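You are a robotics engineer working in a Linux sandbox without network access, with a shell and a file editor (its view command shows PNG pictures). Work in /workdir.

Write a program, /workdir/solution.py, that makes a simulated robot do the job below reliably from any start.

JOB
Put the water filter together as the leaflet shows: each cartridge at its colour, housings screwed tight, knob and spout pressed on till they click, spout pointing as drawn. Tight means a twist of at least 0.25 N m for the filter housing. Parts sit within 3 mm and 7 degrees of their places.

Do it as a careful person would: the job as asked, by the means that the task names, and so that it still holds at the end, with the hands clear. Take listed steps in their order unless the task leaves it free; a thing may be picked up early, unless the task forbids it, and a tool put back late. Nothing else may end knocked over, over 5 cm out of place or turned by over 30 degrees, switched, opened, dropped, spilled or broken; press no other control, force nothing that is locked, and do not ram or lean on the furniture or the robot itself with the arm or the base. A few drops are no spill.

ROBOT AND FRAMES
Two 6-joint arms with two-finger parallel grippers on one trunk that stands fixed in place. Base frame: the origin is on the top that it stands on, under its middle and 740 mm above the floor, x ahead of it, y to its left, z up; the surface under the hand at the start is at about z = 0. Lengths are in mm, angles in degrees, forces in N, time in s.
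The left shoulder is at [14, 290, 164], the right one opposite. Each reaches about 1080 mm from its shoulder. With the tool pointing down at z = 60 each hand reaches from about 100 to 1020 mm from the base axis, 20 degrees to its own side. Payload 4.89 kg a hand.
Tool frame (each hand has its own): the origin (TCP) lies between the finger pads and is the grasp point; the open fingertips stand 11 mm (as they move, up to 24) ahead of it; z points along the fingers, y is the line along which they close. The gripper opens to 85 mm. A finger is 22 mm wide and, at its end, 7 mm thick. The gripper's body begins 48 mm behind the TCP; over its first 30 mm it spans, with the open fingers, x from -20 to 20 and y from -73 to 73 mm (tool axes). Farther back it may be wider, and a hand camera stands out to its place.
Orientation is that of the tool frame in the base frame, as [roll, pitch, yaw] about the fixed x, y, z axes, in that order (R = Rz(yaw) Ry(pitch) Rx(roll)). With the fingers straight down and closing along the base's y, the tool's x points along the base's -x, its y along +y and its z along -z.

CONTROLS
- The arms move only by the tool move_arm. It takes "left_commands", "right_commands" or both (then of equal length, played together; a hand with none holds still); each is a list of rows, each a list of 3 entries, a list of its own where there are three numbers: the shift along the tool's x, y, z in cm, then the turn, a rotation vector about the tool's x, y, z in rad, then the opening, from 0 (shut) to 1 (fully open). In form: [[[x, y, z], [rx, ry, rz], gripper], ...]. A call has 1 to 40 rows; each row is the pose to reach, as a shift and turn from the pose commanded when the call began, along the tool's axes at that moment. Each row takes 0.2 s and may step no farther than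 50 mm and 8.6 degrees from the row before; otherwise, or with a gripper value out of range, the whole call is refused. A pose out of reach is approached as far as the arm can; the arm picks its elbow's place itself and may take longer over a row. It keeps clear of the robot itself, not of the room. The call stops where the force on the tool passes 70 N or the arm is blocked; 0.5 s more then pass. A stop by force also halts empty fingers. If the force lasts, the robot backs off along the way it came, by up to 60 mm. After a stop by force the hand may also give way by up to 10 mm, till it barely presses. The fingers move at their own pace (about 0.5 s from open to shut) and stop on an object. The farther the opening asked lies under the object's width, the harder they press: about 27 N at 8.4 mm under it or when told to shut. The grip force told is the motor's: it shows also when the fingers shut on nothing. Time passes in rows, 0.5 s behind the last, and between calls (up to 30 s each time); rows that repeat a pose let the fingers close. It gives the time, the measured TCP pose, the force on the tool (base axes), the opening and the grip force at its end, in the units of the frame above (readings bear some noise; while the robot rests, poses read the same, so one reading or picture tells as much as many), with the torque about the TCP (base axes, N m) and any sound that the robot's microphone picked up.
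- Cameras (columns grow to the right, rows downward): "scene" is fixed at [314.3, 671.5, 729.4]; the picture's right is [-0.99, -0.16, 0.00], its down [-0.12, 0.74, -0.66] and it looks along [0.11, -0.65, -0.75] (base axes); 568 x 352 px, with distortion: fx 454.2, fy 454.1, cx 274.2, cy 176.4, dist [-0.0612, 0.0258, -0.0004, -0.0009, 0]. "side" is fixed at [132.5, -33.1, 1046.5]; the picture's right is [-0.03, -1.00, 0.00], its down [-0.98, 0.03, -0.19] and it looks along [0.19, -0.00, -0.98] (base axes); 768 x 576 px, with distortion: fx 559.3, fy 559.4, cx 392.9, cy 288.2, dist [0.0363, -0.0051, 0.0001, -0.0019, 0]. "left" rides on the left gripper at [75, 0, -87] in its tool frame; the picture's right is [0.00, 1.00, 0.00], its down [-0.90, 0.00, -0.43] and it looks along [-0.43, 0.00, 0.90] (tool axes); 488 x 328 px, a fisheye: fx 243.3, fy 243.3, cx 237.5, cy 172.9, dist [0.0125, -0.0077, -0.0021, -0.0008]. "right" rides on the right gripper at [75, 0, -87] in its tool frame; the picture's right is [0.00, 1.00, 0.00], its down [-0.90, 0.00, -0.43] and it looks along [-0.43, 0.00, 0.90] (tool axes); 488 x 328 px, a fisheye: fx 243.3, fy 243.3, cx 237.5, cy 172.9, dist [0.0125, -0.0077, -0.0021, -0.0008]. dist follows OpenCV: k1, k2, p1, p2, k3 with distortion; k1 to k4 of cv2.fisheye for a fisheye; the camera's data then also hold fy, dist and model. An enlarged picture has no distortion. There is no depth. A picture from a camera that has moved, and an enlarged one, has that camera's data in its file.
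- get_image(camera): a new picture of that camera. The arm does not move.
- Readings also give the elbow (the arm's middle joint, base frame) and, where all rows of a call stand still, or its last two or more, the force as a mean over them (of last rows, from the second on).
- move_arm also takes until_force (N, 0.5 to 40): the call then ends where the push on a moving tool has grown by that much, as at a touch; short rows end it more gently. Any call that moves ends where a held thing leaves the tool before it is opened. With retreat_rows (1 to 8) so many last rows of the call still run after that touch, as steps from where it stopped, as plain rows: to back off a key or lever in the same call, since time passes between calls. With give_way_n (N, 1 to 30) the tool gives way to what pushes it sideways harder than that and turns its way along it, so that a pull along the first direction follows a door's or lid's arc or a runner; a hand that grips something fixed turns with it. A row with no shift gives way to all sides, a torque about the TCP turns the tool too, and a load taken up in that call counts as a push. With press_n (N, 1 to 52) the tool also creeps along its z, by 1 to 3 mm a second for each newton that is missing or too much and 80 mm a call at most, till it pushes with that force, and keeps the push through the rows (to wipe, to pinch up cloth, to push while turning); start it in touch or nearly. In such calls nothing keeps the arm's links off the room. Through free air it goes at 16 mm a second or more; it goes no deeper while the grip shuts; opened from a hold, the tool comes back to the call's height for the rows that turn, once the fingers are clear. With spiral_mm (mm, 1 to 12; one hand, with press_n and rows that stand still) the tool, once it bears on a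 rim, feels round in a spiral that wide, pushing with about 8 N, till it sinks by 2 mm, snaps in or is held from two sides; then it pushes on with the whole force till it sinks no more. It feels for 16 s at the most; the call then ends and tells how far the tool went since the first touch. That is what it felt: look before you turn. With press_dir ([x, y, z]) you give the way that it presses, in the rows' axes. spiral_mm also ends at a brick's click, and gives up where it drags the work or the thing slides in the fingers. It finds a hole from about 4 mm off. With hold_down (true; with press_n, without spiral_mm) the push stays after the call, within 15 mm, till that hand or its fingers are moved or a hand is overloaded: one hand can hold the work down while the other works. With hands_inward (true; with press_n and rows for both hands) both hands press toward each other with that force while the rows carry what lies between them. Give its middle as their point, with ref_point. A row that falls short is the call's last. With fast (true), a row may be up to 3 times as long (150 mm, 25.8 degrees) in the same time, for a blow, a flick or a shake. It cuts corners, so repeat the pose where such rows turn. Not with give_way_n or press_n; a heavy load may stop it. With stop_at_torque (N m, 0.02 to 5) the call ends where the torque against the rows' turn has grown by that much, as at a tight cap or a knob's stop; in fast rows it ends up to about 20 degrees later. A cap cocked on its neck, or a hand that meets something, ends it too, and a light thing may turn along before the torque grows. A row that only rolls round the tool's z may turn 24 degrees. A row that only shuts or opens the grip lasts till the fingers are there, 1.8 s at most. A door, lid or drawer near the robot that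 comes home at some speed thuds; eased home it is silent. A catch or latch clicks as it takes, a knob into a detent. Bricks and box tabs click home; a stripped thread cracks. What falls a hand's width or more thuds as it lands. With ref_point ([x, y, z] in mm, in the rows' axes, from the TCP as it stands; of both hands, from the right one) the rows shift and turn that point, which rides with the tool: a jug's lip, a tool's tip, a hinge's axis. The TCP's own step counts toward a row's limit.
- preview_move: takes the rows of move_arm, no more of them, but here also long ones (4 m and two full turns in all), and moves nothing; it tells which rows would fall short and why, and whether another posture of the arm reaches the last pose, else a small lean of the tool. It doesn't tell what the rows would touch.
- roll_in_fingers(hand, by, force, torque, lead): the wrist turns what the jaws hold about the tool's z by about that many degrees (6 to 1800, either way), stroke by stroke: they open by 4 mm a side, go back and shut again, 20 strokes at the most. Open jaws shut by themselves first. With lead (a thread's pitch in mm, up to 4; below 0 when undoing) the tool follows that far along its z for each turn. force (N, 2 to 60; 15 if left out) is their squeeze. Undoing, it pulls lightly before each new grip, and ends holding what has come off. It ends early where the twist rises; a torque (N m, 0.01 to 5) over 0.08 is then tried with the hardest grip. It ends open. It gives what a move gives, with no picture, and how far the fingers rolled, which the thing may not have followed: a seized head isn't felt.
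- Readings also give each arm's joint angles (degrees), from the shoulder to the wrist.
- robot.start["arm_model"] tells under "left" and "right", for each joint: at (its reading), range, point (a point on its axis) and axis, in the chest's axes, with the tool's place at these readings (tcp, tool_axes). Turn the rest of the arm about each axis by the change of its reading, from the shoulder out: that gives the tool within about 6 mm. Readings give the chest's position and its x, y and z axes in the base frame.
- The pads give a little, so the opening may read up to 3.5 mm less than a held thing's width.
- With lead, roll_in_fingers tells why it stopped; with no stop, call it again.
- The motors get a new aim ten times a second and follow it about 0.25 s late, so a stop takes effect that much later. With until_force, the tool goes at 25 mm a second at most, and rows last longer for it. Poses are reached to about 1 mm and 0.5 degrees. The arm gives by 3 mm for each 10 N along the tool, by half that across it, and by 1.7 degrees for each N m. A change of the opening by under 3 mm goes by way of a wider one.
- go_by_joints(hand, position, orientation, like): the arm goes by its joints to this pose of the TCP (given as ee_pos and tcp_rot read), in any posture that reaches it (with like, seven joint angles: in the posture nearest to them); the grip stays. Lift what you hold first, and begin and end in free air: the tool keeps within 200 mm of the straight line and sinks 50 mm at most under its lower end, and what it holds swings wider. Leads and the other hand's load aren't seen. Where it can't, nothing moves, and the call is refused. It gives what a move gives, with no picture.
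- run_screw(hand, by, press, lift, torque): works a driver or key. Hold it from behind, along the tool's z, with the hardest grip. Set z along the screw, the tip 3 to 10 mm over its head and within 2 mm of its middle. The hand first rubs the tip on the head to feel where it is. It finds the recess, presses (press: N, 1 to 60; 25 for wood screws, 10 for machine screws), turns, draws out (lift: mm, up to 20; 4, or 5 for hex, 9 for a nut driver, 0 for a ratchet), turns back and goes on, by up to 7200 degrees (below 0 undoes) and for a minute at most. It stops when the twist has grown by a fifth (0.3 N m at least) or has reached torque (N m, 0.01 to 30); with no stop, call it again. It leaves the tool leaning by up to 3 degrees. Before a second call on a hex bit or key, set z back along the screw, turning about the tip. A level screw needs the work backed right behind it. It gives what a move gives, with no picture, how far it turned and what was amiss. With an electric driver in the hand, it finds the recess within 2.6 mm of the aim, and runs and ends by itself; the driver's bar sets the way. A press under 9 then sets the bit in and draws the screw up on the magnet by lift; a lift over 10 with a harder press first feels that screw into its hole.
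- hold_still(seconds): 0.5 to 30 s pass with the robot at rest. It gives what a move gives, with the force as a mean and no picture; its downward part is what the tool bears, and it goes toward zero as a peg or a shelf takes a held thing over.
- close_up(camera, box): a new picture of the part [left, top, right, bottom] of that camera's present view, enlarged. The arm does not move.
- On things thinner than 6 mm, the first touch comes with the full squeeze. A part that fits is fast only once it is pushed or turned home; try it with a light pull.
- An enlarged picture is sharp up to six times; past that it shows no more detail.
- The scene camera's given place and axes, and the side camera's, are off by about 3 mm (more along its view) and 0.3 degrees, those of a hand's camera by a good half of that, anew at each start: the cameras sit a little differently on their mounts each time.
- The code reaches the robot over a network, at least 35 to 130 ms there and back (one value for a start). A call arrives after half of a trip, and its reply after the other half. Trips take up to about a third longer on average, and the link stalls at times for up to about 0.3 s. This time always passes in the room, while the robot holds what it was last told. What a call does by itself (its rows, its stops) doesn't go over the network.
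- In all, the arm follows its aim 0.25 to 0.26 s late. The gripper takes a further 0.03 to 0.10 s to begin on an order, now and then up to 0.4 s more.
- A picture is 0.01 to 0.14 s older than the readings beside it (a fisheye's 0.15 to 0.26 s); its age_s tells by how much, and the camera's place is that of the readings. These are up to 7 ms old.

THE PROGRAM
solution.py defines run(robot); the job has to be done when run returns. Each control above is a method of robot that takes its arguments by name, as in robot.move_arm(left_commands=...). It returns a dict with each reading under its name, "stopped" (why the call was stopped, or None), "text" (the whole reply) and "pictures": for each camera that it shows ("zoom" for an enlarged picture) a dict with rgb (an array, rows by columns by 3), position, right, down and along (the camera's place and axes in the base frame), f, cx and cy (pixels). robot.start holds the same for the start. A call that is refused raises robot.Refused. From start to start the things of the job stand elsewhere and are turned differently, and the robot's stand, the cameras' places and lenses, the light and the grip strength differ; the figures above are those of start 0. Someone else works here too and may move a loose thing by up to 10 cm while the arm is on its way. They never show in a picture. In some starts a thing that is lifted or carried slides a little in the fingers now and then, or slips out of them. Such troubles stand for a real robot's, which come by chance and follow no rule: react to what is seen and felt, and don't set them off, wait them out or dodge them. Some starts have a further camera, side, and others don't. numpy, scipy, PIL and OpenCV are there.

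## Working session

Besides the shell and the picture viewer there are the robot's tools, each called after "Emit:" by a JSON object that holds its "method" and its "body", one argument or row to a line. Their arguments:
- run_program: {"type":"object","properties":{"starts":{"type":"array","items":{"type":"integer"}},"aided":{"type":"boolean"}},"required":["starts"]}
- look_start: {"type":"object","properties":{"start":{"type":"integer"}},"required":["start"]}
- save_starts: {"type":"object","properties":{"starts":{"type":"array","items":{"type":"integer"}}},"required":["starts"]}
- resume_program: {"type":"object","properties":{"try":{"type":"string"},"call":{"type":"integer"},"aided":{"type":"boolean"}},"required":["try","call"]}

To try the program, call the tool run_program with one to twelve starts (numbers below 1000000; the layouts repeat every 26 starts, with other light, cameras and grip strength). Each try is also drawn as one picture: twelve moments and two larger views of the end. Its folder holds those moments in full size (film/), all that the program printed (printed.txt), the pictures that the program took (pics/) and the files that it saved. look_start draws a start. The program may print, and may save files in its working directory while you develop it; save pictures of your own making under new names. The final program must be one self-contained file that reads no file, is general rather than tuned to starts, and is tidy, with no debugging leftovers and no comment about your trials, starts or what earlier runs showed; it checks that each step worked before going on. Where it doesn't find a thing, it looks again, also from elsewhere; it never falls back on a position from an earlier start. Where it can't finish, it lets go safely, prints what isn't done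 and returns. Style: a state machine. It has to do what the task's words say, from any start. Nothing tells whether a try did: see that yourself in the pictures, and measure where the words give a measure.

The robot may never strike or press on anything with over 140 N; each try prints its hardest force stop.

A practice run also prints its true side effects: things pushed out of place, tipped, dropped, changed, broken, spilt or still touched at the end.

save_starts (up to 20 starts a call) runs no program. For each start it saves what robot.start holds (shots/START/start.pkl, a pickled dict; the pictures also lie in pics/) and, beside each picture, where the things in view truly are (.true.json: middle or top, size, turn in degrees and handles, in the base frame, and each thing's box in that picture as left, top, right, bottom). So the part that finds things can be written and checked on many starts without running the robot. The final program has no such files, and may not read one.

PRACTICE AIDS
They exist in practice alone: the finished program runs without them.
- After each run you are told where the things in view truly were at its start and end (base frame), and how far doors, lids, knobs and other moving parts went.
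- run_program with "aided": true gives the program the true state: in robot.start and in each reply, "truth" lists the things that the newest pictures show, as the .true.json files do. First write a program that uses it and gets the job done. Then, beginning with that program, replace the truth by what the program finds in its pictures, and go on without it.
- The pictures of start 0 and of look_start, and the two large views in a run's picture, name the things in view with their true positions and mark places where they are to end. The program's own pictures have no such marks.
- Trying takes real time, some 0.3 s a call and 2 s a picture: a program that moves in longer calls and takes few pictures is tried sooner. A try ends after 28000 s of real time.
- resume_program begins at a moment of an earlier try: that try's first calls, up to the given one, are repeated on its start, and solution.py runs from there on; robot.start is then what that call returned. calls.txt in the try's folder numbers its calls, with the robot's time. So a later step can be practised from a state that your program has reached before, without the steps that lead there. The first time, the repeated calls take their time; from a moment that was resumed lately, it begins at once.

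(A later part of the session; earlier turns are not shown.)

```bash
cd /workdir; cat src/f_arm.py src/b_kin.py
```

```text
# ---------------------------------------------------------------------------------------------
# Moving the arms
# ---------------------------------------------------------------------------------------------

ROW_TIME, ROW_SHIFT, ROW_TURN, MOST_ROWS = 0.2, 44, 8, 40
PARKS = [vec(pan, -20, 60, 40, 90, 0) for pan in (45, 0, -45)]
TRAVEL_ROOM = vec(18, 28, 12, 20)   # to the things, the arm itself, the mast and the other arm
WORK_ROOM = vec(2, 18, 0, 10)
HOVER = 60                          # the tool looks from this far above its work
BACK_OFF = Pose((0, 0, -100))       # this takes slanting fingers clear of the spout
FINGER_PLAY = 18                    # by this much the fingers open wider than a part
COMPLIANCE = vec(0.15, 0.15, 0.3)   # mm for each N


class Setback(Exception):
    """A step did not go as it should."""


class Rig:
    """The robot, its latest readings, what it has heard, and the scene around it."""

    def __init__(self, robot):
        self.robot, self.reply = robot, robot.start
        self.sounds = []
        self.scene = Scene()
        self.arms = [Arm(self, side) for side in ("left", "right")]

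    def call(self, control, **arguments):
        reply = getattr(self.robot, control)(**arguments)
        if "left_ee_pos" in reply:
            self.reply = reply
        for heard in re.findall(r"^heard: (.*)", reply["text"], re.MULTILINE):
            self.sounds += re.findall(r"snap|click|pop", heard)
        return reply


class Arm:
    def __init__(self, rig, side):
        self.rig, self.side = rig, side
        self.kinematics = Kinematics(side, rig.reply["arm_model"][side]["point"][0])
        self.aim, self.opening = self.pose, FULL_GAP    # as commanded
        self.load = None    # the held thing, with its pose in the tool frame
        self.mount, self.cast, self.is_calibrated = CAMERA, None, False
        picture = rig.reply["pictures"].get(side) or rig.call("get_image", camera=side)["pictures"][side]
        self.camera_offset = tool_of(picture).p - self.pose.p

    def reading(self, name):
        return np.array(self.rig.reply[f"{self.side}_{name}"], float)

    @property
    def other(self):
        return next(arm for arm in self.rig.arms if arm is not self)

    @property
    def pose(self):
        return Pose(self.reading("ee_pos"), Rotation.from_euler("xyz", self.reading("tcp_rot"), True).as_matrix())

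    @property
    def joints(self):
        return self.kinematics.joints(self.pose)

    @property
    def gap(self):
        return float(self.reading("finger_gap"))

    @property
    def held(self):
        """The load where it is in the room, as a list of one thing or none."""
        return [Thing(self.load.kind, self.pose @ self.load.pose)] if self.load else []

    def look(self, box=None):
        """A picture from the hand camera, or an enlarged part of it."""
        if box:
            picture = self.rig.call("close_up", camera=self.side, box=box)["pictures"]["zoom"]
        else:
            picture = self.rig.call("get_image", camera=self.side)["pictures"][self.side]
        arms = (joined(arm.spheres(arm.joints), without="link ends") for arm in self.rig.arms)
        links = [np.c_[centres[0], radii] for centres, radii in arms]
        tool = tool_of(picture).shifted(-self.camera_offset)
        view = View(picture, tool, self.mount, np.concatenate([MAST_SPHERES, *links]), self.cast)
        self.cast = view.cast
        return view

    def zoom(self, view, points):
        """An enlarged picture of the part of a view that shows these points."""
        pixels = view.project(points)
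        middle, half = (pixels.min(axis=0) + pixels.max(axis=0)) / 2, np.ptp(pixels, axis=0).max() / 2 + 25
        middle = np.clip(middle, 40, view.size - 40)
        return self.look(np.clip([middle - half, middle + half], 0, view.size).round().astype(int).ravel().tolist())

    def closer(self, view, part, solids=slice(None)):
        """A picture that is good enough to measure a part in: chrome needs an enlarged one."""
        if part.kind.colour != "chrome":
            return view
        return self.zoom(view, part.pose(np.concatenate([solid.hull for solid in part.kind.solids[solids]])))

    def find_load(self, view):
        """See how the held part sits in the fingers; tell whether it shows."""
        view = self.closer(view, self.held[0], slice(3))
        hand = hand_spheres(self.gap)
        blind, view.blind = view.blind, view.robot_mask(np.c_[view.tool(hand[:, :3]), hand[:, 3]])
        found = fit_held(view, self.load)
        if found.support < (0.45 if self.load.kind is SPOUT else 0.3):
            return False
        self.load.pose = found.pose
        return True

    def spheres(self, qs, gap=None, load=None):
        hand = hand_spheres(self.gap if gap is None else gap)
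        if load:
            hand = np.r_[hand, np.c_[load.skin, np.zeros(len(load.skin))]]
        return self.kinematics.spheres(qs, hand)

    def room(self, qs, gap=None, load=None, ignore=(), other=None):
        """For rows of joint angles: the distances that TRAVEL_ROOM lists."""
        links = self.spheres(qs, gap, load)
        centres, radii = joined(links, without="shoulder")
        scene = self.rig.scene
        distances = [thing.distance(centres) for thing in scene.things + scene.unsure if thing not in ignore]
        to_things = (np.min([centres[..., 2] + WORK_ROOM[0], *distances], axis=0) - radii).min(axis=1)
        to_itself = np.min([sphere_gap(links[a], links[b]) for a in ("hand", "wrist")
                            for b in ("shoulder", "upper arm")], axis=0)
        centres, radii = joined(links, without="link ends")
        to_mast = np.min([(solid.distance(centres) - radii).min(axis=1) for solid in MAST], axis=0)
        others = joined(self.other.spheres(self.other.joints if other is None else other), without="link ends")
        return np.stack([to_things, to_itself, to_mast, sphere_gap((centres, radii), others)], axis=1)

    def rows(self, poses, opening):
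        rows, twist = [], np.zeros(3)
        for step in (self.aim.inverse() @ pose for pose in poses):
            short = turn_vector(step.R)
            twist = min((short + laps * 2 * np.pi * unit(short) for laps in (0, -1, 1)), key=lambda v: norm(v - twist))
            rows.append([(step.p / 10).tolist(), twist.tolist(), opening / FULL_GAP])
        return {f"{self.side}_commands": rows}

    def track(self, expected=None):
        """Keep up with the commanded pose, from which rows count and which the readings show only roughly."""
        felt = self.pose.shifted(-self.reading("ft_force") * COMPLIANCE)
        if expected is None or norm(felt.p - expected.p) > 8:
            self.aim = felt
        else:
            self.aim = between(expected, felt, 0.3 / max(norm(felt.p - expected.p) / 1.5, 1))

    def play(self, poses, **options):
        """Run one call of rows through the poses."""
        reply = self.rig.call("move_arm", **self.rows(poses, self.opening), **options)
        fell_short, is_lost = "out of reach" in reply["text"], "left the tool" in reply["text"]
        self.track(None if fell_short or reply["stopped"] or "press_n" in options else poses[-1])
        if self.load and (is_lost or self.gap < self.load.kind.width - 5):
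            name, self.load = self.load.kind.name, None
            self.rig.scene.upset = True
            raise Setback(f"the {name} slipped out of the fingers")
        if fell_short and norm(self.pose.p - poses[-1].p) > 6 or reply["stopped"] and not options and not is_lost:
            raise Setback(f"the {self.side} arm did not get to its goal: {reply['stopped'] or 'out of reach'}")
        return reply

    def glide(self, goal, speed=150, rest=0, **options):
        """Move in a straight line, then stand still for some rows."""
        count = max(norm(goal.p - self.aim.p) / (speed * ROW_TIME), turn_angle(self.aim.R.T @ goal.R) / ROW_TURN, 1)
        shares = np.linspace(0, 1, min(int(np.ceil(count)), MOST_ROWS - rest) + 1)[1:]
        return self.play([between(self.aim, goal, share) for share in shares] + rest * [goal], **options)

    def set_fingers(self, opening):
        self.opening = float(np.clip(opening, 0, FULL_GAP))
        return self.play([self.aim])

    def feel_to(self, goal, speed, force):
        """Move slowly in a straight line; tell whether the tool met something on the way."""
        return bool(self.glide(goal, speed, until_force=force)["stopped"])

    def press(self, force, **options):
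        """Push straight down."""
        self.play(8 * [self.aim], press_n=force, press_dir=(-self.aim.R[2]).tolist(), **options)

    def relax(self):
        """Give way until the tool no longer pushes on anything."""
        if norm(self.reading("ft_force")) > 4:
            self.glide(self.pose)

    def line(self, a, b):
        """Rows of joint angles that lead from a to b in steps that the arm accepts."""
        qs = np.linspace(a, b, 31)
        tcp, axes = self.kinematics.chain(qs)[3:]
        twists = Rotation.from_matrix(axes[:-1].transpose(0, 2, 1) @ axes[1:]).magnitude()
        effort = np.max([norm(np.diff(tcp, axis=0)) / ROW_SHIFT, np.degrees(twists) / ROW_TURN,
                         np.abs(np.diff(qs, axis=0)).max(axis=1) / (1.5 * ROW_TURN)], axis=0)
        spent = np.r_[0, np.cumsum(effort + 1e-6)]
        shares = np.interp(np.linspace(0, spent[-1], int(np.ceil(spent[-1])) + 1), spent, np.linspace(0, 1, 31))
        return a + shares[1:, None] * (b - a)

    def is_clear(self, qs, gap):
        """Whether a path keeps its distance; near and above its ends it may be as close as these are."""
        qs = np.r_[qs[:1], np.stack([(qs[:-1] + qs[1:]) / 2, qs[1:]], axis=1).reshape(-1, 6)]
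        room = self.room(qs, gap, self.load)
        way = np.r_[0, np.cumsum(norm(np.diff(self.kinematics.chain(qs)[3][:, :2], axis=0)))][:, None]
        near_ends = np.minimum(room[0] - 5 + 0.1 * way, room[-1] - 1.5 + 0.1 * (way[-1] - way))
        return np.all(room >= np.minimum(TRAVEL_ROOM, near_ends))

    def routes(self, target):
        """Clear paths to these joint angles, the shortest first."""
        kinematics, start = self.kinematics, self.joints
        gap = max(self.gap, self.opening)

        def away(q, back):
            """Ways to leave a pose: straight up, or else back along the fingers and then up."""
            pose = kinematics.poses(q)[0] @ Pose((0, 0, -back))
            raised = (kinematics.reach(pose.raised(height)) for height in range(0 if back else 40, 241, 40))
            stops = list(takewhile(lambda stop: stop is not None, raised))
            return [stops[:count] for count in (0, 1, 3, 6) if count <= len(stops)]

        def through(stops):
            stops = [start, *stops, target]
            return np.concatenate([[start]] + [self.line(a, b) for a, b in zip(stops, stops[1:])])

        detours = [[np.r_[pan, lift, elbow, lift + elbow, 90, (start[5] + target[5]) / 2]]
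                   for pan in (start[0], (start[0] + target[0]) / 2, target[0], 10)
                   for lift, elbow in ((-20, 100), (10, 65), (-20, 60))]
        for back, middles in product((0, 60), ([[]], detours)):
            paths = [through(rise + middle + drop[::-1])
                     for rise, middle, drop in product(away(start, back), middles, away(target, 0))]
            yield from (path for path in sorted(paths, key=len) if self.is_clear(path, gap))

    def refusal(self, poses):
        """The first of these poses that the robot itself finds out of its reach, if any."""
        picked = [poses[i] for i in np.unique(np.linspace(0, len(poses) - 1, MOST_ROWS).round().astype(int))]
        widest = max(self.opening, self.load.kind.width + FINGER_PLAY if self.load else 0)
        try:
            reply = self.rig.call("preview_move", **self.rows(picked, widest))
        except self.rig.robot.Refused:
            return picked[len(picked) // 2]
        short = re.search(r"fall short: row (\d+)", reply["text"])
        return short and picked[int(short[1]) - 1]

    def travel(self, goal, then=()):
        """Go round all that is in the way to a pose, if the poses in `then` can be reached from it."""
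        target, barred = self.kinematics.reach(goal), []
        for path in self.routes(target) if target is not None else ():
            poses = self.kinematics.poses(path[1:])
            if any(is_close(pose, bar) for pose, bar in product(poses, barred)):
                continue
            barred.append(self.refusal([*poses, *then]))
            if not barred[-1]:
                self.follow(poses)
                return True
            if len(barred) > 10 or any(is_close(pose, barred[-1]) for pose in (goal, *then)):
                break
        return False

    def withdraw(self, backward=False):
        """Draw the hand up from its work or, if asked or where the arm is too cramped for that, back."""
        up, back = self.aim.raised(HOVER), self.aim @ Pose((0, 0, -HOVER))
        for goal in (self.aim @ BACK_OFF, back, up) if backward else (up, back):
            if not self.refusal([goal]):
                self.glide(goal, speed=70, rest=1)
                break

    def follow(self, poses):
        while poses:
            count = len(list(takewhile(lambda pose: turn_angle(self.aim.R.T @ pose.R) < 165, poses[:MOST_ROWS - 2])))
            leg, poses = poses[:count], poses[count:]
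            self.play([between(self.aim, leg[0], 0.5)] + leg + leg[-1:])

    def is_parked(self):
        return any(np.abs(self.joints - park).max() < 5 for park in PARKS)

    def park(self):
        if not self.is_parked() and not any(self.travel(pose) for pose in self.kinematics.poses(PARKS)):
            raise Setback(f"the {self.side} arm finds no way to its resting place")


# ---------------------------------------------------------------------------------------------
# The robot's shape
# ---------------------------------------------------------------------------------------------

SHOULDER_Z, UPPER_ARM, FOREARM, WRIST_SIDE, WRIST_LINK, TOOL_LENGTH = 164, 425, 392, 134, 100, 242
JOINT_LOW = vec(-168, -93, 8, -64, 22, -171)
JOINT_HIGH = vec(168, 110, 162, 271, 158, 171)
FULL_GAP = 85
CAMERA = Pose((75, 0, -87), turn(Y, -25.55) @ turn(UP, 90))
MAST = [post(0, 46, 50), Solid(Pose((-28, 0, 96)), (102, 28, 15)), rod((-7, 0, 50), (-195, 0, 930), 22)]
MAST_SPHERES = np.r_[[(0, 0, 20, 54)], np.linspace((-110, 0, 96, 32), (54, 0, 96, 32), 8),
                     np.linspace((-7, 0, 50, 23), (-195, 0, 930, 23), 50)]
ARM_FEET = [post(0, 100, 80, at=(60, y)) for y in (420, -420)]


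def fingertip(gap):
    """How far the fingertips stand ahead of the TCP."""
    return np.sqrt(57.2 ** 2 - (gap / 2 - 5) ** 2) - 32.6


def hand_spheres(gap):
    """The gripper and its camera as rows of x, y, z and radius, in the tool frame."""
    half, tip = gap / 2, fingertip(gap)
    finger = [(x, half + 3.5, tip - 3.5, 3.5) for x in (-8, 0, 8)]
    finger += [(x, half + 5, tip - 12, 5.5) for x in (-6, 6)]
    finger += [(x, half + 7, tip - back, 7.5) for x in (-4.5, 4.5) for back in (22, 33)]
    finger += [(x, half + out, tip - 50, 12) for x in (-6, 6) for out in (8, 22)]
    finger += [(x, 39 + half / 2, tip - 68, 15) for x in (-5, 5)]
    finger += [(x, 22 + half / 2, tip - 66, 15) for x in (-7, 7)]
    finger += [(x, 54 + half / 8, tip - 88, 16) for x in (-5, 5)]
    finger += [(0, 12, -70, 23), (0, 32, -72, 23), (0, 28, -92, 23)]
    body = [(0, 0, z, 41) for z in (-125, -155, -185)]
    body += [(-42, 0, -100, 23), (55, 0, -112, 14), (82, 0, -97, 24)]
    return np.array(finger + [(x, -y, z, r) for x, y, z, r in finger] + body)


def hand_bottom(tool, gap):
    """The height of the hand's lowest point."""
    hand = hand_spheres(gap)
    return (tool(hand[:, :3])[:, 2] - hand[:, 3]).min()


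class Kinematics:
    """One arm's joints and links. The left arm is the mirror image of the right one."""

    def __init__(self, side, base):
        self.mirror = vec(1, 1 if side == "right" else -1, 1)
        self.base = vec(base[0], base[1], 0)

    def joints(self, pose):
        """The elbow-up joint angles for a tool pose, or None where it is out of reach."""
        R = pose.R * np.outer(self.mirror, self.mirror)
        wrist = self.mirror * (pose.p - self.base) - TOOL_LENGTH * R[:, 2]
        radius = np.hypot(wrist[0], wrist[1])
        if radius <= WRIST_SIDE:
            return None
        pan = np.arctan2(wrist[1], wrist[0]) - np.arcsin(WRIST_SIDE / radius)
        out, side = vec(np.cos(pan), np.sin(pan), 0), vec(-np.sin(pan), np.cos(pan), 0)
        link = unit(np.cross(R[:, 2], side))
        ahead, above = (wrist - WRIST_LINK * link) @ out, wrist[2] - WRIST_LINK * link[2] - SHOULDER_Z
        cosine = (ahead ** 2 + above ** 2 - UPPER_ARM ** 2 - FOREARM ** 2) / (2 * UPPER_ARM * FOREARM)
        if abs(cosine) > 1:
            return None
        elbow = np.arccos(cosine)
        lift = np.arctan2(ahead, above) - np.arctan2(FOREARM * np.sin(elbow), UPPER_ARM + FOREARM * cosine)
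        roll = np.arctan2(R[:, 2] @ np.cross(R[:, 0], link), -link @ R[:, 0])
        return np.degrees([pan, lift, elbow, lift + elbow + np.arctan2(link[2], link @ out),
                           np.arccos(R[:, 2] @ side), roll])

    def reach(self, pose):
        """Like joints, but also None where a joint would be near its end."""
        q = self.joints(pose)
        return q if q is not None and np.all((q > JOINT_LOW) & (q < JOINT_HIGH)) else None

    def chain(self, qs):
        """For rows of joint angles: the axes and joints of the arm, and the tool's place and axes."""
        pan, lift, elbow, pitch, swing, roll = np.radians(np.atleast_2d(qs)).T[:, :, None]
        out, side = np.cos(pan) * X + np.sin(pan) * Y, np.cos(pan) * Y - np.sin(pan) * X
        bend, slope = lift + elbow, pitch - lift - elbow
        joint2 = SHOULDER_Z * UP + 0 * out
        joint3 = joint2 + UPPER_ARM * (np.sin(lift) * out + np.cos(lift) * UP)
        joint4 = joint3 + FOREARM * (np.sin(bend) * out + np.cos(bend) * UP)
        link = np.cos(slope) * out + np.sin(slope) * UP
        z = np.cos(swing) * side + np.sin(swing) * np.cross(side, link)
        x = -np.cos(roll) * link - np.sin(roll) * np.cross(z, link)
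        m = self.mirror
        side, link, x, z = m * side, m * link, m * x, m * z
        joints = [self.base + m * joint for joint in (joint2, joint3, joint4)]
        tcp = joints[2] + WRIST_SIDE * side + WRIST_LINK * link + TOOL_LENGTH * z
        return side, link, joints, tcp, np.stack([x, np.cross(z, x), z], axis=-1)

    def poses(self, qs):
        return [Pose(p, R) for p, R in zip(*self.chain(qs)[3:])]

    def spheres(self, qs, hand):
        """Centres and radii of spheres that fill the arm's groups of links, for rows of joint angles."""
        side, link, (shoulder, elbow, wrist), tcp, R = self.chain(qs)
        corner = wrist + WRIST_SIDE * side

        def row(a, b, radius, count):
            return [(a + (b - a) * t, radius) for t in np.linspace(0, 1, count)]

        def group(items):
            return np.stack([c for c, _ in items], axis=1), np.array([r for _, r in items], float)

        return {
            "shoulder": group([(shoulder - 160 * UP, 80)] + row(shoulder - 110 * UP, shoulder + 10 * UP, 66, 4)
                              + row(shoulder + 50 * side, shoulder + 158 * side, 60, 4)),
            "upper arm": group(row(shoulder + 138 * side, elbow + 138 * side, 52, 11)
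                               + row(elbow + 27 * side, elbow + 147 * side, 58, 4)),
            "forearm": group(row(elbow + 7 * side, wrist + 7 * side, 42, 11)
                             + row(wrist - 13 * side, wrist + 70 * side, 42, 3)),
            "wrist": group(row(corner - 10 * link, corner + 60 * link, 42, 3)
                           + row(tcp - 262 * R[..., 2], tcp - 215 * R[..., 2], 42, 2)),
            "link ends": group([(shoulder + 138 * side, 88), (wrist + 7 * side, 86), (wrist + 70 * side, 60),
                                (corner, 60), (corner + WRIST_LINK * link, 55)]),
            "hand": (tcp[:, None] + np.einsum("nij,kj->nki", R, hand[:, :3]), hand[:, 3]),
        }


def joined(groups, without):
    """All groups of spheres but one, as one group."""
    centres, radii = zip(*(group for name, group in groups.items() if name != without))
    return np.concatenate(centres, axis=1), np.concatenate(radii)


def sphere_gap(a, b):
    """The least distance between two groups of spheres, for each row of joint angles."""
    (ca, ra), (cb, rb) = a, b
    squares = (ca ** 2).sum(-1)[:, :, None] + (cb ** 2).sum(-1)[:, None] - 2 * ca @ cb.transpose(0, 2, 1)
    return (np.sqrt(np.maximum(squares, 0)) - ra[:, None] - rb).min(axis=(1, 2))
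```

```bash
cd /workdir; cp -r src /tmp/src_030; cat dev/debug.py dev/x_drop.py dev/ev.py; for s in 83 84 87 91; do echo "== $s"; cat runs/030_start$s/printed.txt | cut -c1-140 | head -50; done
```

```text
import pickle as _pickle, time as _time, traceback as _tb
np.set_printoptions(precision=1, suppress=True, linewidth=200)
_LOG = open('log.txt', 'w'); _VIEWS = []; _S = dict(t0=_time.time(), job=None, state='', n=0, truth=[])
_PEND = []
def _log(*a):
    if _PEND: print(*max(_PEND, key=lambda p: p[1])[2], '(%d)' % len(_PEND), file=_LOG); _PEND.clear()
    if a: print(*a, file=_LOG, flush=True)
_STD = ('time_s', 'left_', 'right_', 'chest ', 'left joints', 'right joints')
_call = Rig.call
def _dcall(self, control, **kw):
    _S['n'] += 1
    try: r = _call(self, control, **kw)
    except self.robot.Refused as e:
        _log('   #%d REFUSED' % _S['n'], control, str(e)[:200]); raise
    if r.get('truth'): _S['truth'] = r['truth']
    ex = ' | '.join(l for l in r['text'].split('\n') if not l.startswith(_STD)).replace("the force on the tool changed by as much as was asked; the commanded pose now lies on the row's line, as far along as the tool got", 'touch')
    opts = {k: v for k, v in kw.items() if not k.endswith('commands') and k != 'press_dir'}
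    if control in ('move_arm', 'roll_in_fingers', 'hold_still'):
        k = kw.get('hand') or ('left' if 'left_commands' in kw else 'right')
        _log('   #%d %s%d' % (_S['n'], k[0], len(kw.get(k + '_commands', ''))), opts or '', r[k + '_ee_pos'], r[k + '_tcp_rot'], 'F', r[k + '_ft_force'], 'Mz', r[k + '_moment'][2], 'gap', r[k + '_finger_gap'], ex[:400])
    elif control == 'preview_move' and 'every row' not in r['text']: _log('   #%d preview' % _S['n'], ex[:300])
    return r
Rig.call = _dcall
_look = Arm.look
def _dlook(self, box=None):
    if not box: _S['truth'] = []
    v = _look(self, box); J = _S['job']; v.index = len(_VIEWS)
    ser = lambda t: (t.kind.name, t.pose.p.copy(), t.pose.R.copy())
    _VIEWS.append(dict(state=_S['state'], side=self.side, call=_S['n'], done=11 - len(J.steps), rgb=v.rgb.astype(np.uint8), truth=_S['truth'],
        view={k: (x.p, x.R) if isinstance(x, Pose) else x for k, x in v.__dict__.items() if k not in ('rgb', 'light', 'shades')},
        things=[ser(t) for t in J.scene.things], load=self.load and ser(self.load), fits=[]))
    _log('   #%d look %d' % (_S['n'], v.index))
    return v
Arm.look = _dlook
def _note(v, kind, guess, f, held, extra=''):
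    P = v.tool @ f.pose if held else f.pose
    _VIEWS[v.index]['fits'].append((kind.name, P.p, P.R, f.support, held))
    key = {'yellow': 'sediment', 'black': 'carbon', 'green': 'mineral'}.get(kind.name.split()[0], kind.name)
    mid = P((27.5, 0, 81) if kind is SPOUT else (0, 8.5, 32) if key == 'base' else (0, 0, kind.height / 2))
    tr = [t for t in _VIEWS[v.index]['truth'] if t['name'].replace('cartridge', '').strip().endswith(key)]
    t = min(tr, key=lambda t: norm(mid - t['centre']), default=None)
    if _S['state'] != 'survey' or kind is SPOUT or f.support > .3 and kind.width:
        if _PEND and _PEND[0][0] != (kind.name, extra[:1]): _log()
        _PEND.append(((kind.name, extra[:1]), f.support, ('     fit v%d %s%s sup %.2f ev %.0f at %s moved %s turned %.1f' % (v.index, kind.name, ' HELD' * held, f.support, f.evidence, P.p, f.pose.p - guess.p, turn_angle(f.pose.R @ guess.R.T)),
         'err %s tilt %.1f/%s' % (mid - t['centre'], P.tilt, t['tilt']) if t else '', extra)))
_fit, _best_fit = fit, best_fit
def fit(views, thing, spread, reach, others=(), held=False, **kw):
    f = _fit(views, thing, spread, reach, others, held, **kw)
    if not _S.get('quiet'): _note(views[-1], thing.kind, thing.pose, f, held, 'mount %s' % f.mount_error.p if kw else '')
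    return f
def best_fit(views, kind, guesses, spread, reach, others=(), held=False):
    _S['quiet'] = True; f = _best_fit(views, kind, guesses, spread, reach, others, held); _S['quiet'] = False
    _note(views[-1], kind, guesses[0], f, held); return f
_fs = fit_spout
def fit_spout(views, guesses, others):
    _S['quiet'] = True; f = _fs(views, guesses, others); _S['quiet'] = False
    _note(views[-1], SPOUT, guesses[0], Fit(f.pose, support=f.support + 0), False, 'yaw %.0f' % heading(f.pose.R[:, 0])); return f
_hd = has_hole
def has_hole(v, end, r):
    d = _hd(v, end, r); _log('     hole v%d %d' % (v.index, d)); return d
def _wrap(name):
    inner = getattr(Job, name)
    def state(self):
        _S['state'] = name
        _log('%s %s t=%.0f real=%.0f #%d' % (name.upper(), '[%d %s sb%s]' % (11 - len(self.steps), self.step.kind.name, self.step.setbacks) if self.steps else '', self.rig.reply['time_s'], _time.time() - _S['t0'], _S['n']))
        try: out = inner(self)
        except Exception as e:
            _log('!!!', name, type(e).__name__, e); raise
        if name == 'survey': _log('     scene', '; '.join('%s%s %s' % (t.kind.name[:9], ' LYING' * int(t.is_lying), t.pose.p.round()) for t in self.scene.things[1:]))
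        if name == 'inspect': _log('     parts', '; '.join('%s tilt %.0f axis %.0f' % (t.middle.round(), t.pose.tilt, heading(t.pose.axis)) for t in self.scene.parts(self.step.kind)))
        if name == 'choose' and out is State.AIM: _log('     grasp', self.arm.side, self.grip.goal.name, 'slant %.0f cost %.0f' % (slant(self.grip.tool), self.grip.cost), self.grip.tool.p)
        return out
    setattr(Job, name, state)
for _s in State:
    if _s is not State.END: _wrap(_s.name.lower())
def run(robot):
    J = _S['job'] = Job(robot)
    try:
        if '_setup' in globals(): _setup(J)
        J.run()
    except Exception: _log(_tb.format_exc()); print(_tb.format_exc()[-600:])
    finally:
        _pickle.dump(_VIEWS, open('views.pkl', 'wb')); print('t', J.rig.reply['time_s'], 'real', round(_time.time() - _S['t0']), 'calls', _S['n'])


def _setup(J):
    import zlib
    rng = np.random.default_rng(zlib.crc32(J.rig.robot.start['pictures']['scene']['rgb'].tobytes()) + _SALT)
    plan = _PLANS[rng.integers(len(_PLANS))]
    def steps(c):
        S = {'s': [Step(SEAL, n) for n in NECKS], 'c': [Step(*p) for p in zip(c, NECKS)], 'h': [Step(HOUSING, n) for n in NECKS],
             'k': [Step(KNOB, STEM)], 'p': [Step(SPOUT, SOCKET)]}
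        return [s for k in plan for s in S[k.lower()]]
    Job.leaflet_steps = staticmethod(steps); J.steps = steps(CARTRIDGES)
    complete = J.scene.complete; ALL = [SEAL] * 3 + CARTRIDGES + [HOUSING] * 3 + [KNOB, SPOUT]
    J.scene.complete = lambda views, kinds: complete(views, kinds if J.arm.is_calibrated or J.arm.other.is_calibrated else ALL)
    letter = lambda k: 'S' if k is SEAL else 'H' if k is HOUSING else 'K' if k is KNOB else 'P' if k is SPOUT else 'C'
    done = []; follow = Arm.follow; print('plan', plan); _S['plan'] = plan
    def follow2(arm, poses):
        if not arm.load or done.count(id(J.step)) >= (_DROPS if J.step.kind is SPOUT else 1) or letter(J.step.kind) not in plan or J.holds_tube: return follow(arm, poses)
        done.append(id(J.step)); _KEEP.append(J.step)
        k = 0 if rng.random() < (0.25 if J.step.kind is SPOUT else 0.55) else int(rng.integers(1, len(poses) + 1))
        if k: follow(arm, poses[:k])
        a = rng.uniform(0, 6.3); tip = rng.uniform(4, 16) if J.step.kind is not KNOB else rng.uniform(10, 32)
        arm.glide(Pose(arm.aim.p, turn(vec(np.cos(a), np.sin(a), 0), tip) @ arm.aim.R))
        _log('DROP', J.step.kind.name, 'at', arm.held[0].pose.p, 'row', k, 'of', len(poses)); print('DROP', J.step.kind.name, arm.held[0].pose.p.round())
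        arm.opening = arm.load.kind.width + 8
        arm.rig.call('move_arm', **arm.rows([arm.aim] * 3, arm.opening))
        arm.load = None; J.scene.upset = True; arm.track()
        raise Setback('dropped on purpose')
    Arm.follow = follow2
_KEEP = []
import sys,re
run,pat=sys.argv[1],sys.argv[2]; n=int(sys.argv[3]); k=int(sys.argv[4]) if len(sys.argv)>4 else 1
L=[l.rstrip() for l in open(f'/workdir/runs/{run}/log.txt')]
i=[i for i,l in enumerate(L) if re.search(pat,l)][k-1]; c=0; st=''
for l in L[i:]:
    m=re.match(r'([A-Z_]+) \[',l)
    if m: st=m[1][:4]; continue
    if re.search(r'^DROP|^!!!|grasp (left|right)|parts |hole v',l) or (' fit ' in l and st!='SURV' and not re.search('base|board|holder',l)):
        l=re.sub(r' +',' ',l); l=re.sub(r' ev -?\d+| moved \[[^]]*\]| turned [\d.]+|Setback | \(\d+\)','',l); l=re.sub(r'(\d)\.\d+(?=[ \]/])',lambda m:m[0] if 'sup' in l[max(m.start()-4,0):m.start()] else m[1],l)
        print(st,l[:120]); c+=1
        if c>=n: break
== 83
plan scHKP
DROP housing [364. 116. 192.]
carry: dropped on purpose
grasp: the fingers met something on their way to the housing
grasp: the fingers met something on their way to the housing
DROP housing [ 221. -199.   49.]
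carry: dropped on purpose
DROP housing [ 296. -317.   51.]
carry: dropped on purpose
DROP knob [167. -56.  52.]
carry: dropped on purpose
DROP spout [ 429. -152.   72.]
carry: dropped on purpose
align: the spout is not to be made out in the fingers
align: the spout is not to be made out in the fingers
align: the spout is not to be made out in the fingers
align: the spout is not to be made out in the fingers
align: the spout is not to be made out in the fingers
align: the spout is not to be made out in the fingers
align: the spout is not to be made out in the fingers
Not done: the spout at (138, 24) on the base.
t 2102.4 real 3459 calls 967
== 84
plan scHKP
DROP housing [300. 187. 154.]
carry: dropped on purpose
insert: the housing does not pass over the cartridge
insert: the housing does not pass over the cartridge
insert: the housing does not pass over the cartridge
insert: the housing does not pass over the cartridge
DROP housing [ 128. -163.   49.]
carry: dropped on purpose
DROP housing [ 189. -300.   50.]
carry: dropped on purpose
DROP knob [171. -29.  49.]
carry: dropped on purpose
DROP spout [ 347. -129.   73.]
carry: dropped on purpose
The water filter is assembled.
t 1508.5 real 2557 calls 706
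== 87
plan schKP
DROP knob [86. 53. 89.]
carry: dropped on purpose
DROP spout [423. -84.  75.]
carry: dropped on purpose
inspect: the spout is not where it seemed to be
aim: the spout is not where it was seen
aim: the spout is not where it was seen
inspect: the spout is not where it seemed to be
inspect: the spout is not where it seemed to be
aim: the spout is not where it was seen
aim: the spout is not where it was seen
choose: no hand can reach the spout
Not done: the spout at (138, 24) on the base.
t 1256.3 real 2113 calls 611
== 91
plan sCHKP
DROP yellow cartridge [436. 361.  48.]
carry: dropped on purpose
DROP black cartridge [428. 171.  69.]
carry: dropped on purpose
DROP green cartridge [338. 223. 160.]
carry: dropped on purpose
DROP housing [ 310. -245.   49.]
carry: dropped on purpose
DROP housing [ 173. -165.   89.]
carry: dropped on purpose
DROP housing [ 357. -125.   51.]
carry: dropped on purpose
DROP knob [292. -61.  77.]
carry: dropped on purpose
DROP spout [352. -56.  76.]
carry: dropped on purpose
shove: no hand can reach the spout
inspect: the spout is not where it seemed to be
inspect: no camera gets a close look at what seems to be the spout
trace: no spout is to be seen
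trace: no spout is to be seen
trace: no spout is to be seen
trace: no spout is to be seen
aim: the spout is not where it was seen
Not done: the spout at (138, 24) on the base.
t 1913.6 real 3058 calls 970
```

```bash
cd /workdir; echo 83; python3 dev/ev.py 030_start83 'DROP spout' 36; echo; echo 87; python3 dev/ev.py 030_start87 'DROP spout' 50
```

```text
83
 DROP spout at [ 429. -152 71] row 2 of 5
 !!! carry dropped on purpose
TRAC  fit v202 spout sup 0.11 at [377 -62 53] err [ 19 164 125. ] tilt 1/93 yaw -176
TRAC  fit v203 spout sup 0.66 at [ 355 -146 37] err [ 4 0. 16] tilt 103/93 yaw -173
INSP  fit v207 spout sup 0.63 at [ 354 -145 13] err [-0 0 0] tilt 92/93 yaw -179
INSP  parts [ 356. -226. 10.] tilt 93 axis -89
CHOO  grasp right SEAT slant 33 cost 129 [ 356 -221 26]
AIM  fit v209 spout sup 0.68 at [ 355 -145 13. ] err [0. 0 0] tilt 92/93 yaw -179
ALIG  fit v211 spout HELD sup 0.40 at [406 -51 68] err [ 8. 1. -9] tilt 17/1
ALIG !!! align the spout is not to be made out in the fingers
ALIG  fit v213 spout HELD sup 0.48 at [409 -52 68] err [ 8 1 -9] tilt 18/1
ALIG  fit v215 spout HELD sup 0.39 at [377 -60 75] err [ 6 0 -11] tilt 0/18
ALIG !!! align the spout is not to be made out in the fingers
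ALIG  fit v219 spout HELD sup 0.41 at [378 -60. 77. ] err [ 5 1 -12. ] tilt 0/18
ALIG !!! align the spout is not to be made out in the fingers
INSP  fit v223 spout sup 0.65 at [ 223 -203 12] err [-1 0 0. ] tilt 92/93 yaw -88
INSP  parts [ 303. -201. 10.] tilt 92 axis 2
CHOO  grasp right SEAT slant 32 cost 120 [ 298 -201 26. ]
AIM  fit v225 spout sup 0.61 at [ 223 -203 12] err [-1. -0 0] tilt 91/93 yaw -89
ALIG  fit v227 spout HELD sup 0.42 at [411 -51 68] err [ 8 1 -9] tilt 17/1
ALIG !!! align the spout is not to be made out in the fingers
ALIG  fit v229 spout HELD sup 0.37 at [411. -51 68] err [ 8 1. -9] tilt 18/1
ALIG !!! align the spout is not to be made out in the fingers
ALIG  fit v233 spout HELD sup 0.50 at [406 -52 72] err [ 3 -0 -1] tilt 17/2
ALIG  fit v235 spout HELD sup 0.39 at [375 -60 69] err [ 3 0 -7] tilt 1/18
ALIG !!! align the spout is not to be made out in the fingers
INSP  fit v239 spout sup 0.58 at [ 254 -266 13] err [-0 0 -1] tilt 93/93 yaw -30
INSP  parts [ 294. -196. 10.] tilt 93 axis 61
CHOO  grasp right SEAT slant 33 cost 134 [ 293 -200. 27]
AIM  fit v241 spout sup 0.65 at [ 254 -268 12] err [-0 -1. -0] tilt 92/93 yaw -29
ALIG  fit v243 spout HELD sup 0.41 at [402 -53. 73] err [10 2 -2] tilt 10/1
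ALIG !!! align the spout is not to be made out in the fingers

87
 DROP spout at [422 -84 75. ] row 3 of 4
 !!! carry dropped on purpose
TRAC  fit v76 spout sup 0.11 at [378 -59 32] err [-31 111 96] tilt 1/64 yaw -47
TRAC  fit v77 spout sup 0.54 at [ 402 -104 10] err [-4 3 9] tilt 89/64 yaw -150
TRAC  fit v79 spout sup 0.00 at [ 461 -196 20] err [44 17 84] tilt 1/64 yaw 69
TRAC  fit v80 spout sup 0.50 at [ 401 -106 11] err [-2 3 13. ] tilt 88/64 yaw -149
TRAC  fit v82 spout sup 0.31 at [ 411 -108 10] err [15 2. -7] tilt 89/64 yaw -139
TRAC  fit v84 spout sup 0.42 at [414 60 13. ] err [-38 168 -3] tilt 86/64 yaw -178
TRAC  fit v86 spout sup 0.45 at [247 139 50] err [-227 262 9] tilt 94/64 yaw 156
TRAC  fit v88 spout sup 0.42 at [302 64 10. ] err [-101 172 -2] tilt 88/64 yaw -2
TRAC  fit v90 spout sup 0.53 at [ 392 -106 17] err [-3 4 8] tilt 86/64 yaw -140
TRAC  fit v92 spout sup 0.44 at [ 403 -107 25] err [-0 0 4] tilt 101/64 yaw -141
INSP  fit v96 spout sup 0.34 at [ 409 -119. 5] err [-13 -11 10] tilt 67/64 yaw -150
INSP !!! inspect the spout is not where it seemed to be
TRAC  fit v100 spout sup 0.41 at [377 -57 33] err [-37. 110 97] tilt 2/64 yaw -66
CHOO  grasp right SEAT slant 2 cost 30 [382 -55 161]
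AIM  fit v102 spout sup 0.23 at [377 -57 33] err [-37 105 96] tilt 2/64 yaw -67
AIM !!! aim the spout is not where it was seen
TRAC  fit v106 spout sup 0.45 at [376 -58 32] err [-35 111. 97. ] tilt 2/64 yaw -58
CHOO  grasp right SEAT slant 2 cost 59 [380 -56 161]
AIM  fit v108 spout sup 0.31 at [376 -57 32] err [-43 106 96] tilt 0/64 yaw -71
AIM !!! aim the spout is not where it was seen
TRAC  fit v112 spout sup 0.19 at [378 -59 61] err [-44 102 124] tilt 1/64 yaw -84
TRAC  fit v113 spout sup 0.49 at [ 405 -102. 9] err [-3 7 14. ] tilt 88/64 yaw -154
TRAC  fit v115 spout sup 0.00 at [ 461 -196 20] err [ 7. -11 84] tilt 1/64 yaw -164
TRAC  fit v116 spout sup 0.44 at [408 64 13] err [-44 172 -3] tilt 93/64 yaw -178
TRAC  fit v118 spout sup 0.32 at [ 394. -112 45] err [22. 16 6] tilt 107/64 yaw -116
TRAC  fit v120 spout sup 0.41 at [412 -54 9] err [-42 215 7. ] tilt 86/64 yaw -178
TRAC  fit v122 spout sup 0.41 at [232 154 14] err [-225 264 4] tilt 73/64 yaw -173
TRAC  fit v124 spout sup 0.42 at [230 141 35] err [-238 257 8] tilt 89/64 yaw 168
TRAC  fit v126 spout sup 0.58 at [ 399 -111 17] err [-0. -2 3] tilt 90/64 yaw -142
TRAC  fit v128 spout sup 0.43 at [ 418 -107 1] err [-5 3 17. ] tilt 75/64 yaw -167
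INSP  fit v132 spout sup 0.34 at [225 150. 16] err [-238 262 3] tilt 94/64 yaw 174
INSP !!! inspect the spout is not where it seemed to be
TRAC  fit v136 spout sup 0.10 at [378 -56 36] err [-52 107 101] tilt 1/64 yaw -93
TRAC  fit v137 spout sup 0.44 at [242 139 63] err [-225 260 15] tilt 101/64 yaw 159
TRAC  fit v139 spout sup 0.05 at [ 464 -194 20] err [62 4 84] tilt 0/64 yaw 17
TRAC  fit v140 spout sup 0.50 at [ 397 -109 28] err [-2 -0 6] tilt 102/64 yaw -138
TRAC  fit v142 spout sup 0.33 at [ 539 -122 19] err [52 6 -5] tilt 98/64 yaw 156
TRAC  fit v144 spout sup 0.48 at [415 -67 13] err [ 6 203 16] tilt 90/64 yaw 0
TRAC  fit v146 spout sup 0.46 at [229 149 7. ] err [-230 260 -4] tilt 75/64 yaw -177
TRAC  fit v148 spout sup 0.43 at [227 134 5] err [-240 249 1] tilt 75/64 yaw 174
TRAC  fit v150 spout sup 0.51 at [ 365 -243 69] err [ 11 -29 18. ] tilt 117/64 yaw 85
TRAC  fit v152 spout sup 0.47 at [ 407 -103 18] err [-2. 2 8] tilt 98/64 yaw -146
INSP  fit v156 spout sup 0.30 at [ 440 -277 70] err [ 36 -14 15] tilt 117/64 yaw 142
INSP !!! inspect the spout is not where it seemed to be
TRAC  fit v160 spout sup 0.43 at [376 -57 36] err [-39 109 101] tilt 1/64 yaw -61
CHOO  grasp right SEAT slant 1 cost 56 [375 -57 165]
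AIM  fit v162 spout sup 0.12 at [376 -58. 35] err [-65 155 99] tilt 2/64 yaw 112
AIM !!! aim the spout is not where it was seen
```

```bash
cd /workdir; cat dev/vw.py; python3 dev/vw.py 3 520 030_start83:210 030_start83:211 030_start83:215 030_start87:95 030_start87:96 030_start87:100
```

```text
from ds import *
load_src(globals()); G=globals()
KINDS={k.name:k for k in [BASE,LEAFLET,BOARD,HOLDER,SEAL,*CARTRIDGES,HOUSING,KNOB,SPOUT,SURROUNDINGS,UNSEEN]}
_c={}
def views(run):
    if run not in _c: _c[run]=pickle.load(open(glob.glob(f'/workdir/runs/{run}*/views.pkl' if '_' not in run else f'/workdir/runs/{run}/views.pkl')[0],'rb'))
    return _c[run]
def th(t): return Thing(KINDS[t[0]],Pose(t[1],t[2]))
def getview(e):
    v=View.__new__(View); v.__dict__.update({k:Pose(*x) if k in('tool','mount') else x for k,x in e['view'].items()})
    v.rgb=e['rgb'].astype(np.float32); v.light=np.log(cv2.GaussianBlur(v.rgb,(0,0),0.6)+4); v.shades={}
    return v
def scene(e):
    S=Scene()
    for t in map(th,e['things']):
        if t.kind.width: S.loose.append(t)
        else: setattr(S,{BASE:'base',LEAFLET:'leaflet',BOARD:'board',HOLDER:'holder'}.get(t.kind,'bounds'),t)
    for st in Job.leaflet_steps(CARTRIDGES)[:e['done']]:
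        p=Thing(st.kind,Pose()); S.loose.append(p); S.mount(p,st.spot)
    return S
if __name__=='__main__':
    ims=[];lab=[]
    for a in sys.argv[3:]:
        run,i=a.split(':'); e=views(run)[int(i)]; v=getview(e); best={}
        for f in e['fits']:
            if f[3]>=best.get(f[0],(0,0,0,-1))[3]: best[f[0]]=f
        ims.append(draw(G,v,[th(f) for f in best.values()] if not i.startswith('+') else [])); lab.append(f"{a} {e['state']}")
    mont(ims,'/tmp/m.png',int(sys.argv[1]),int(sys.argv[2]),lab)
```

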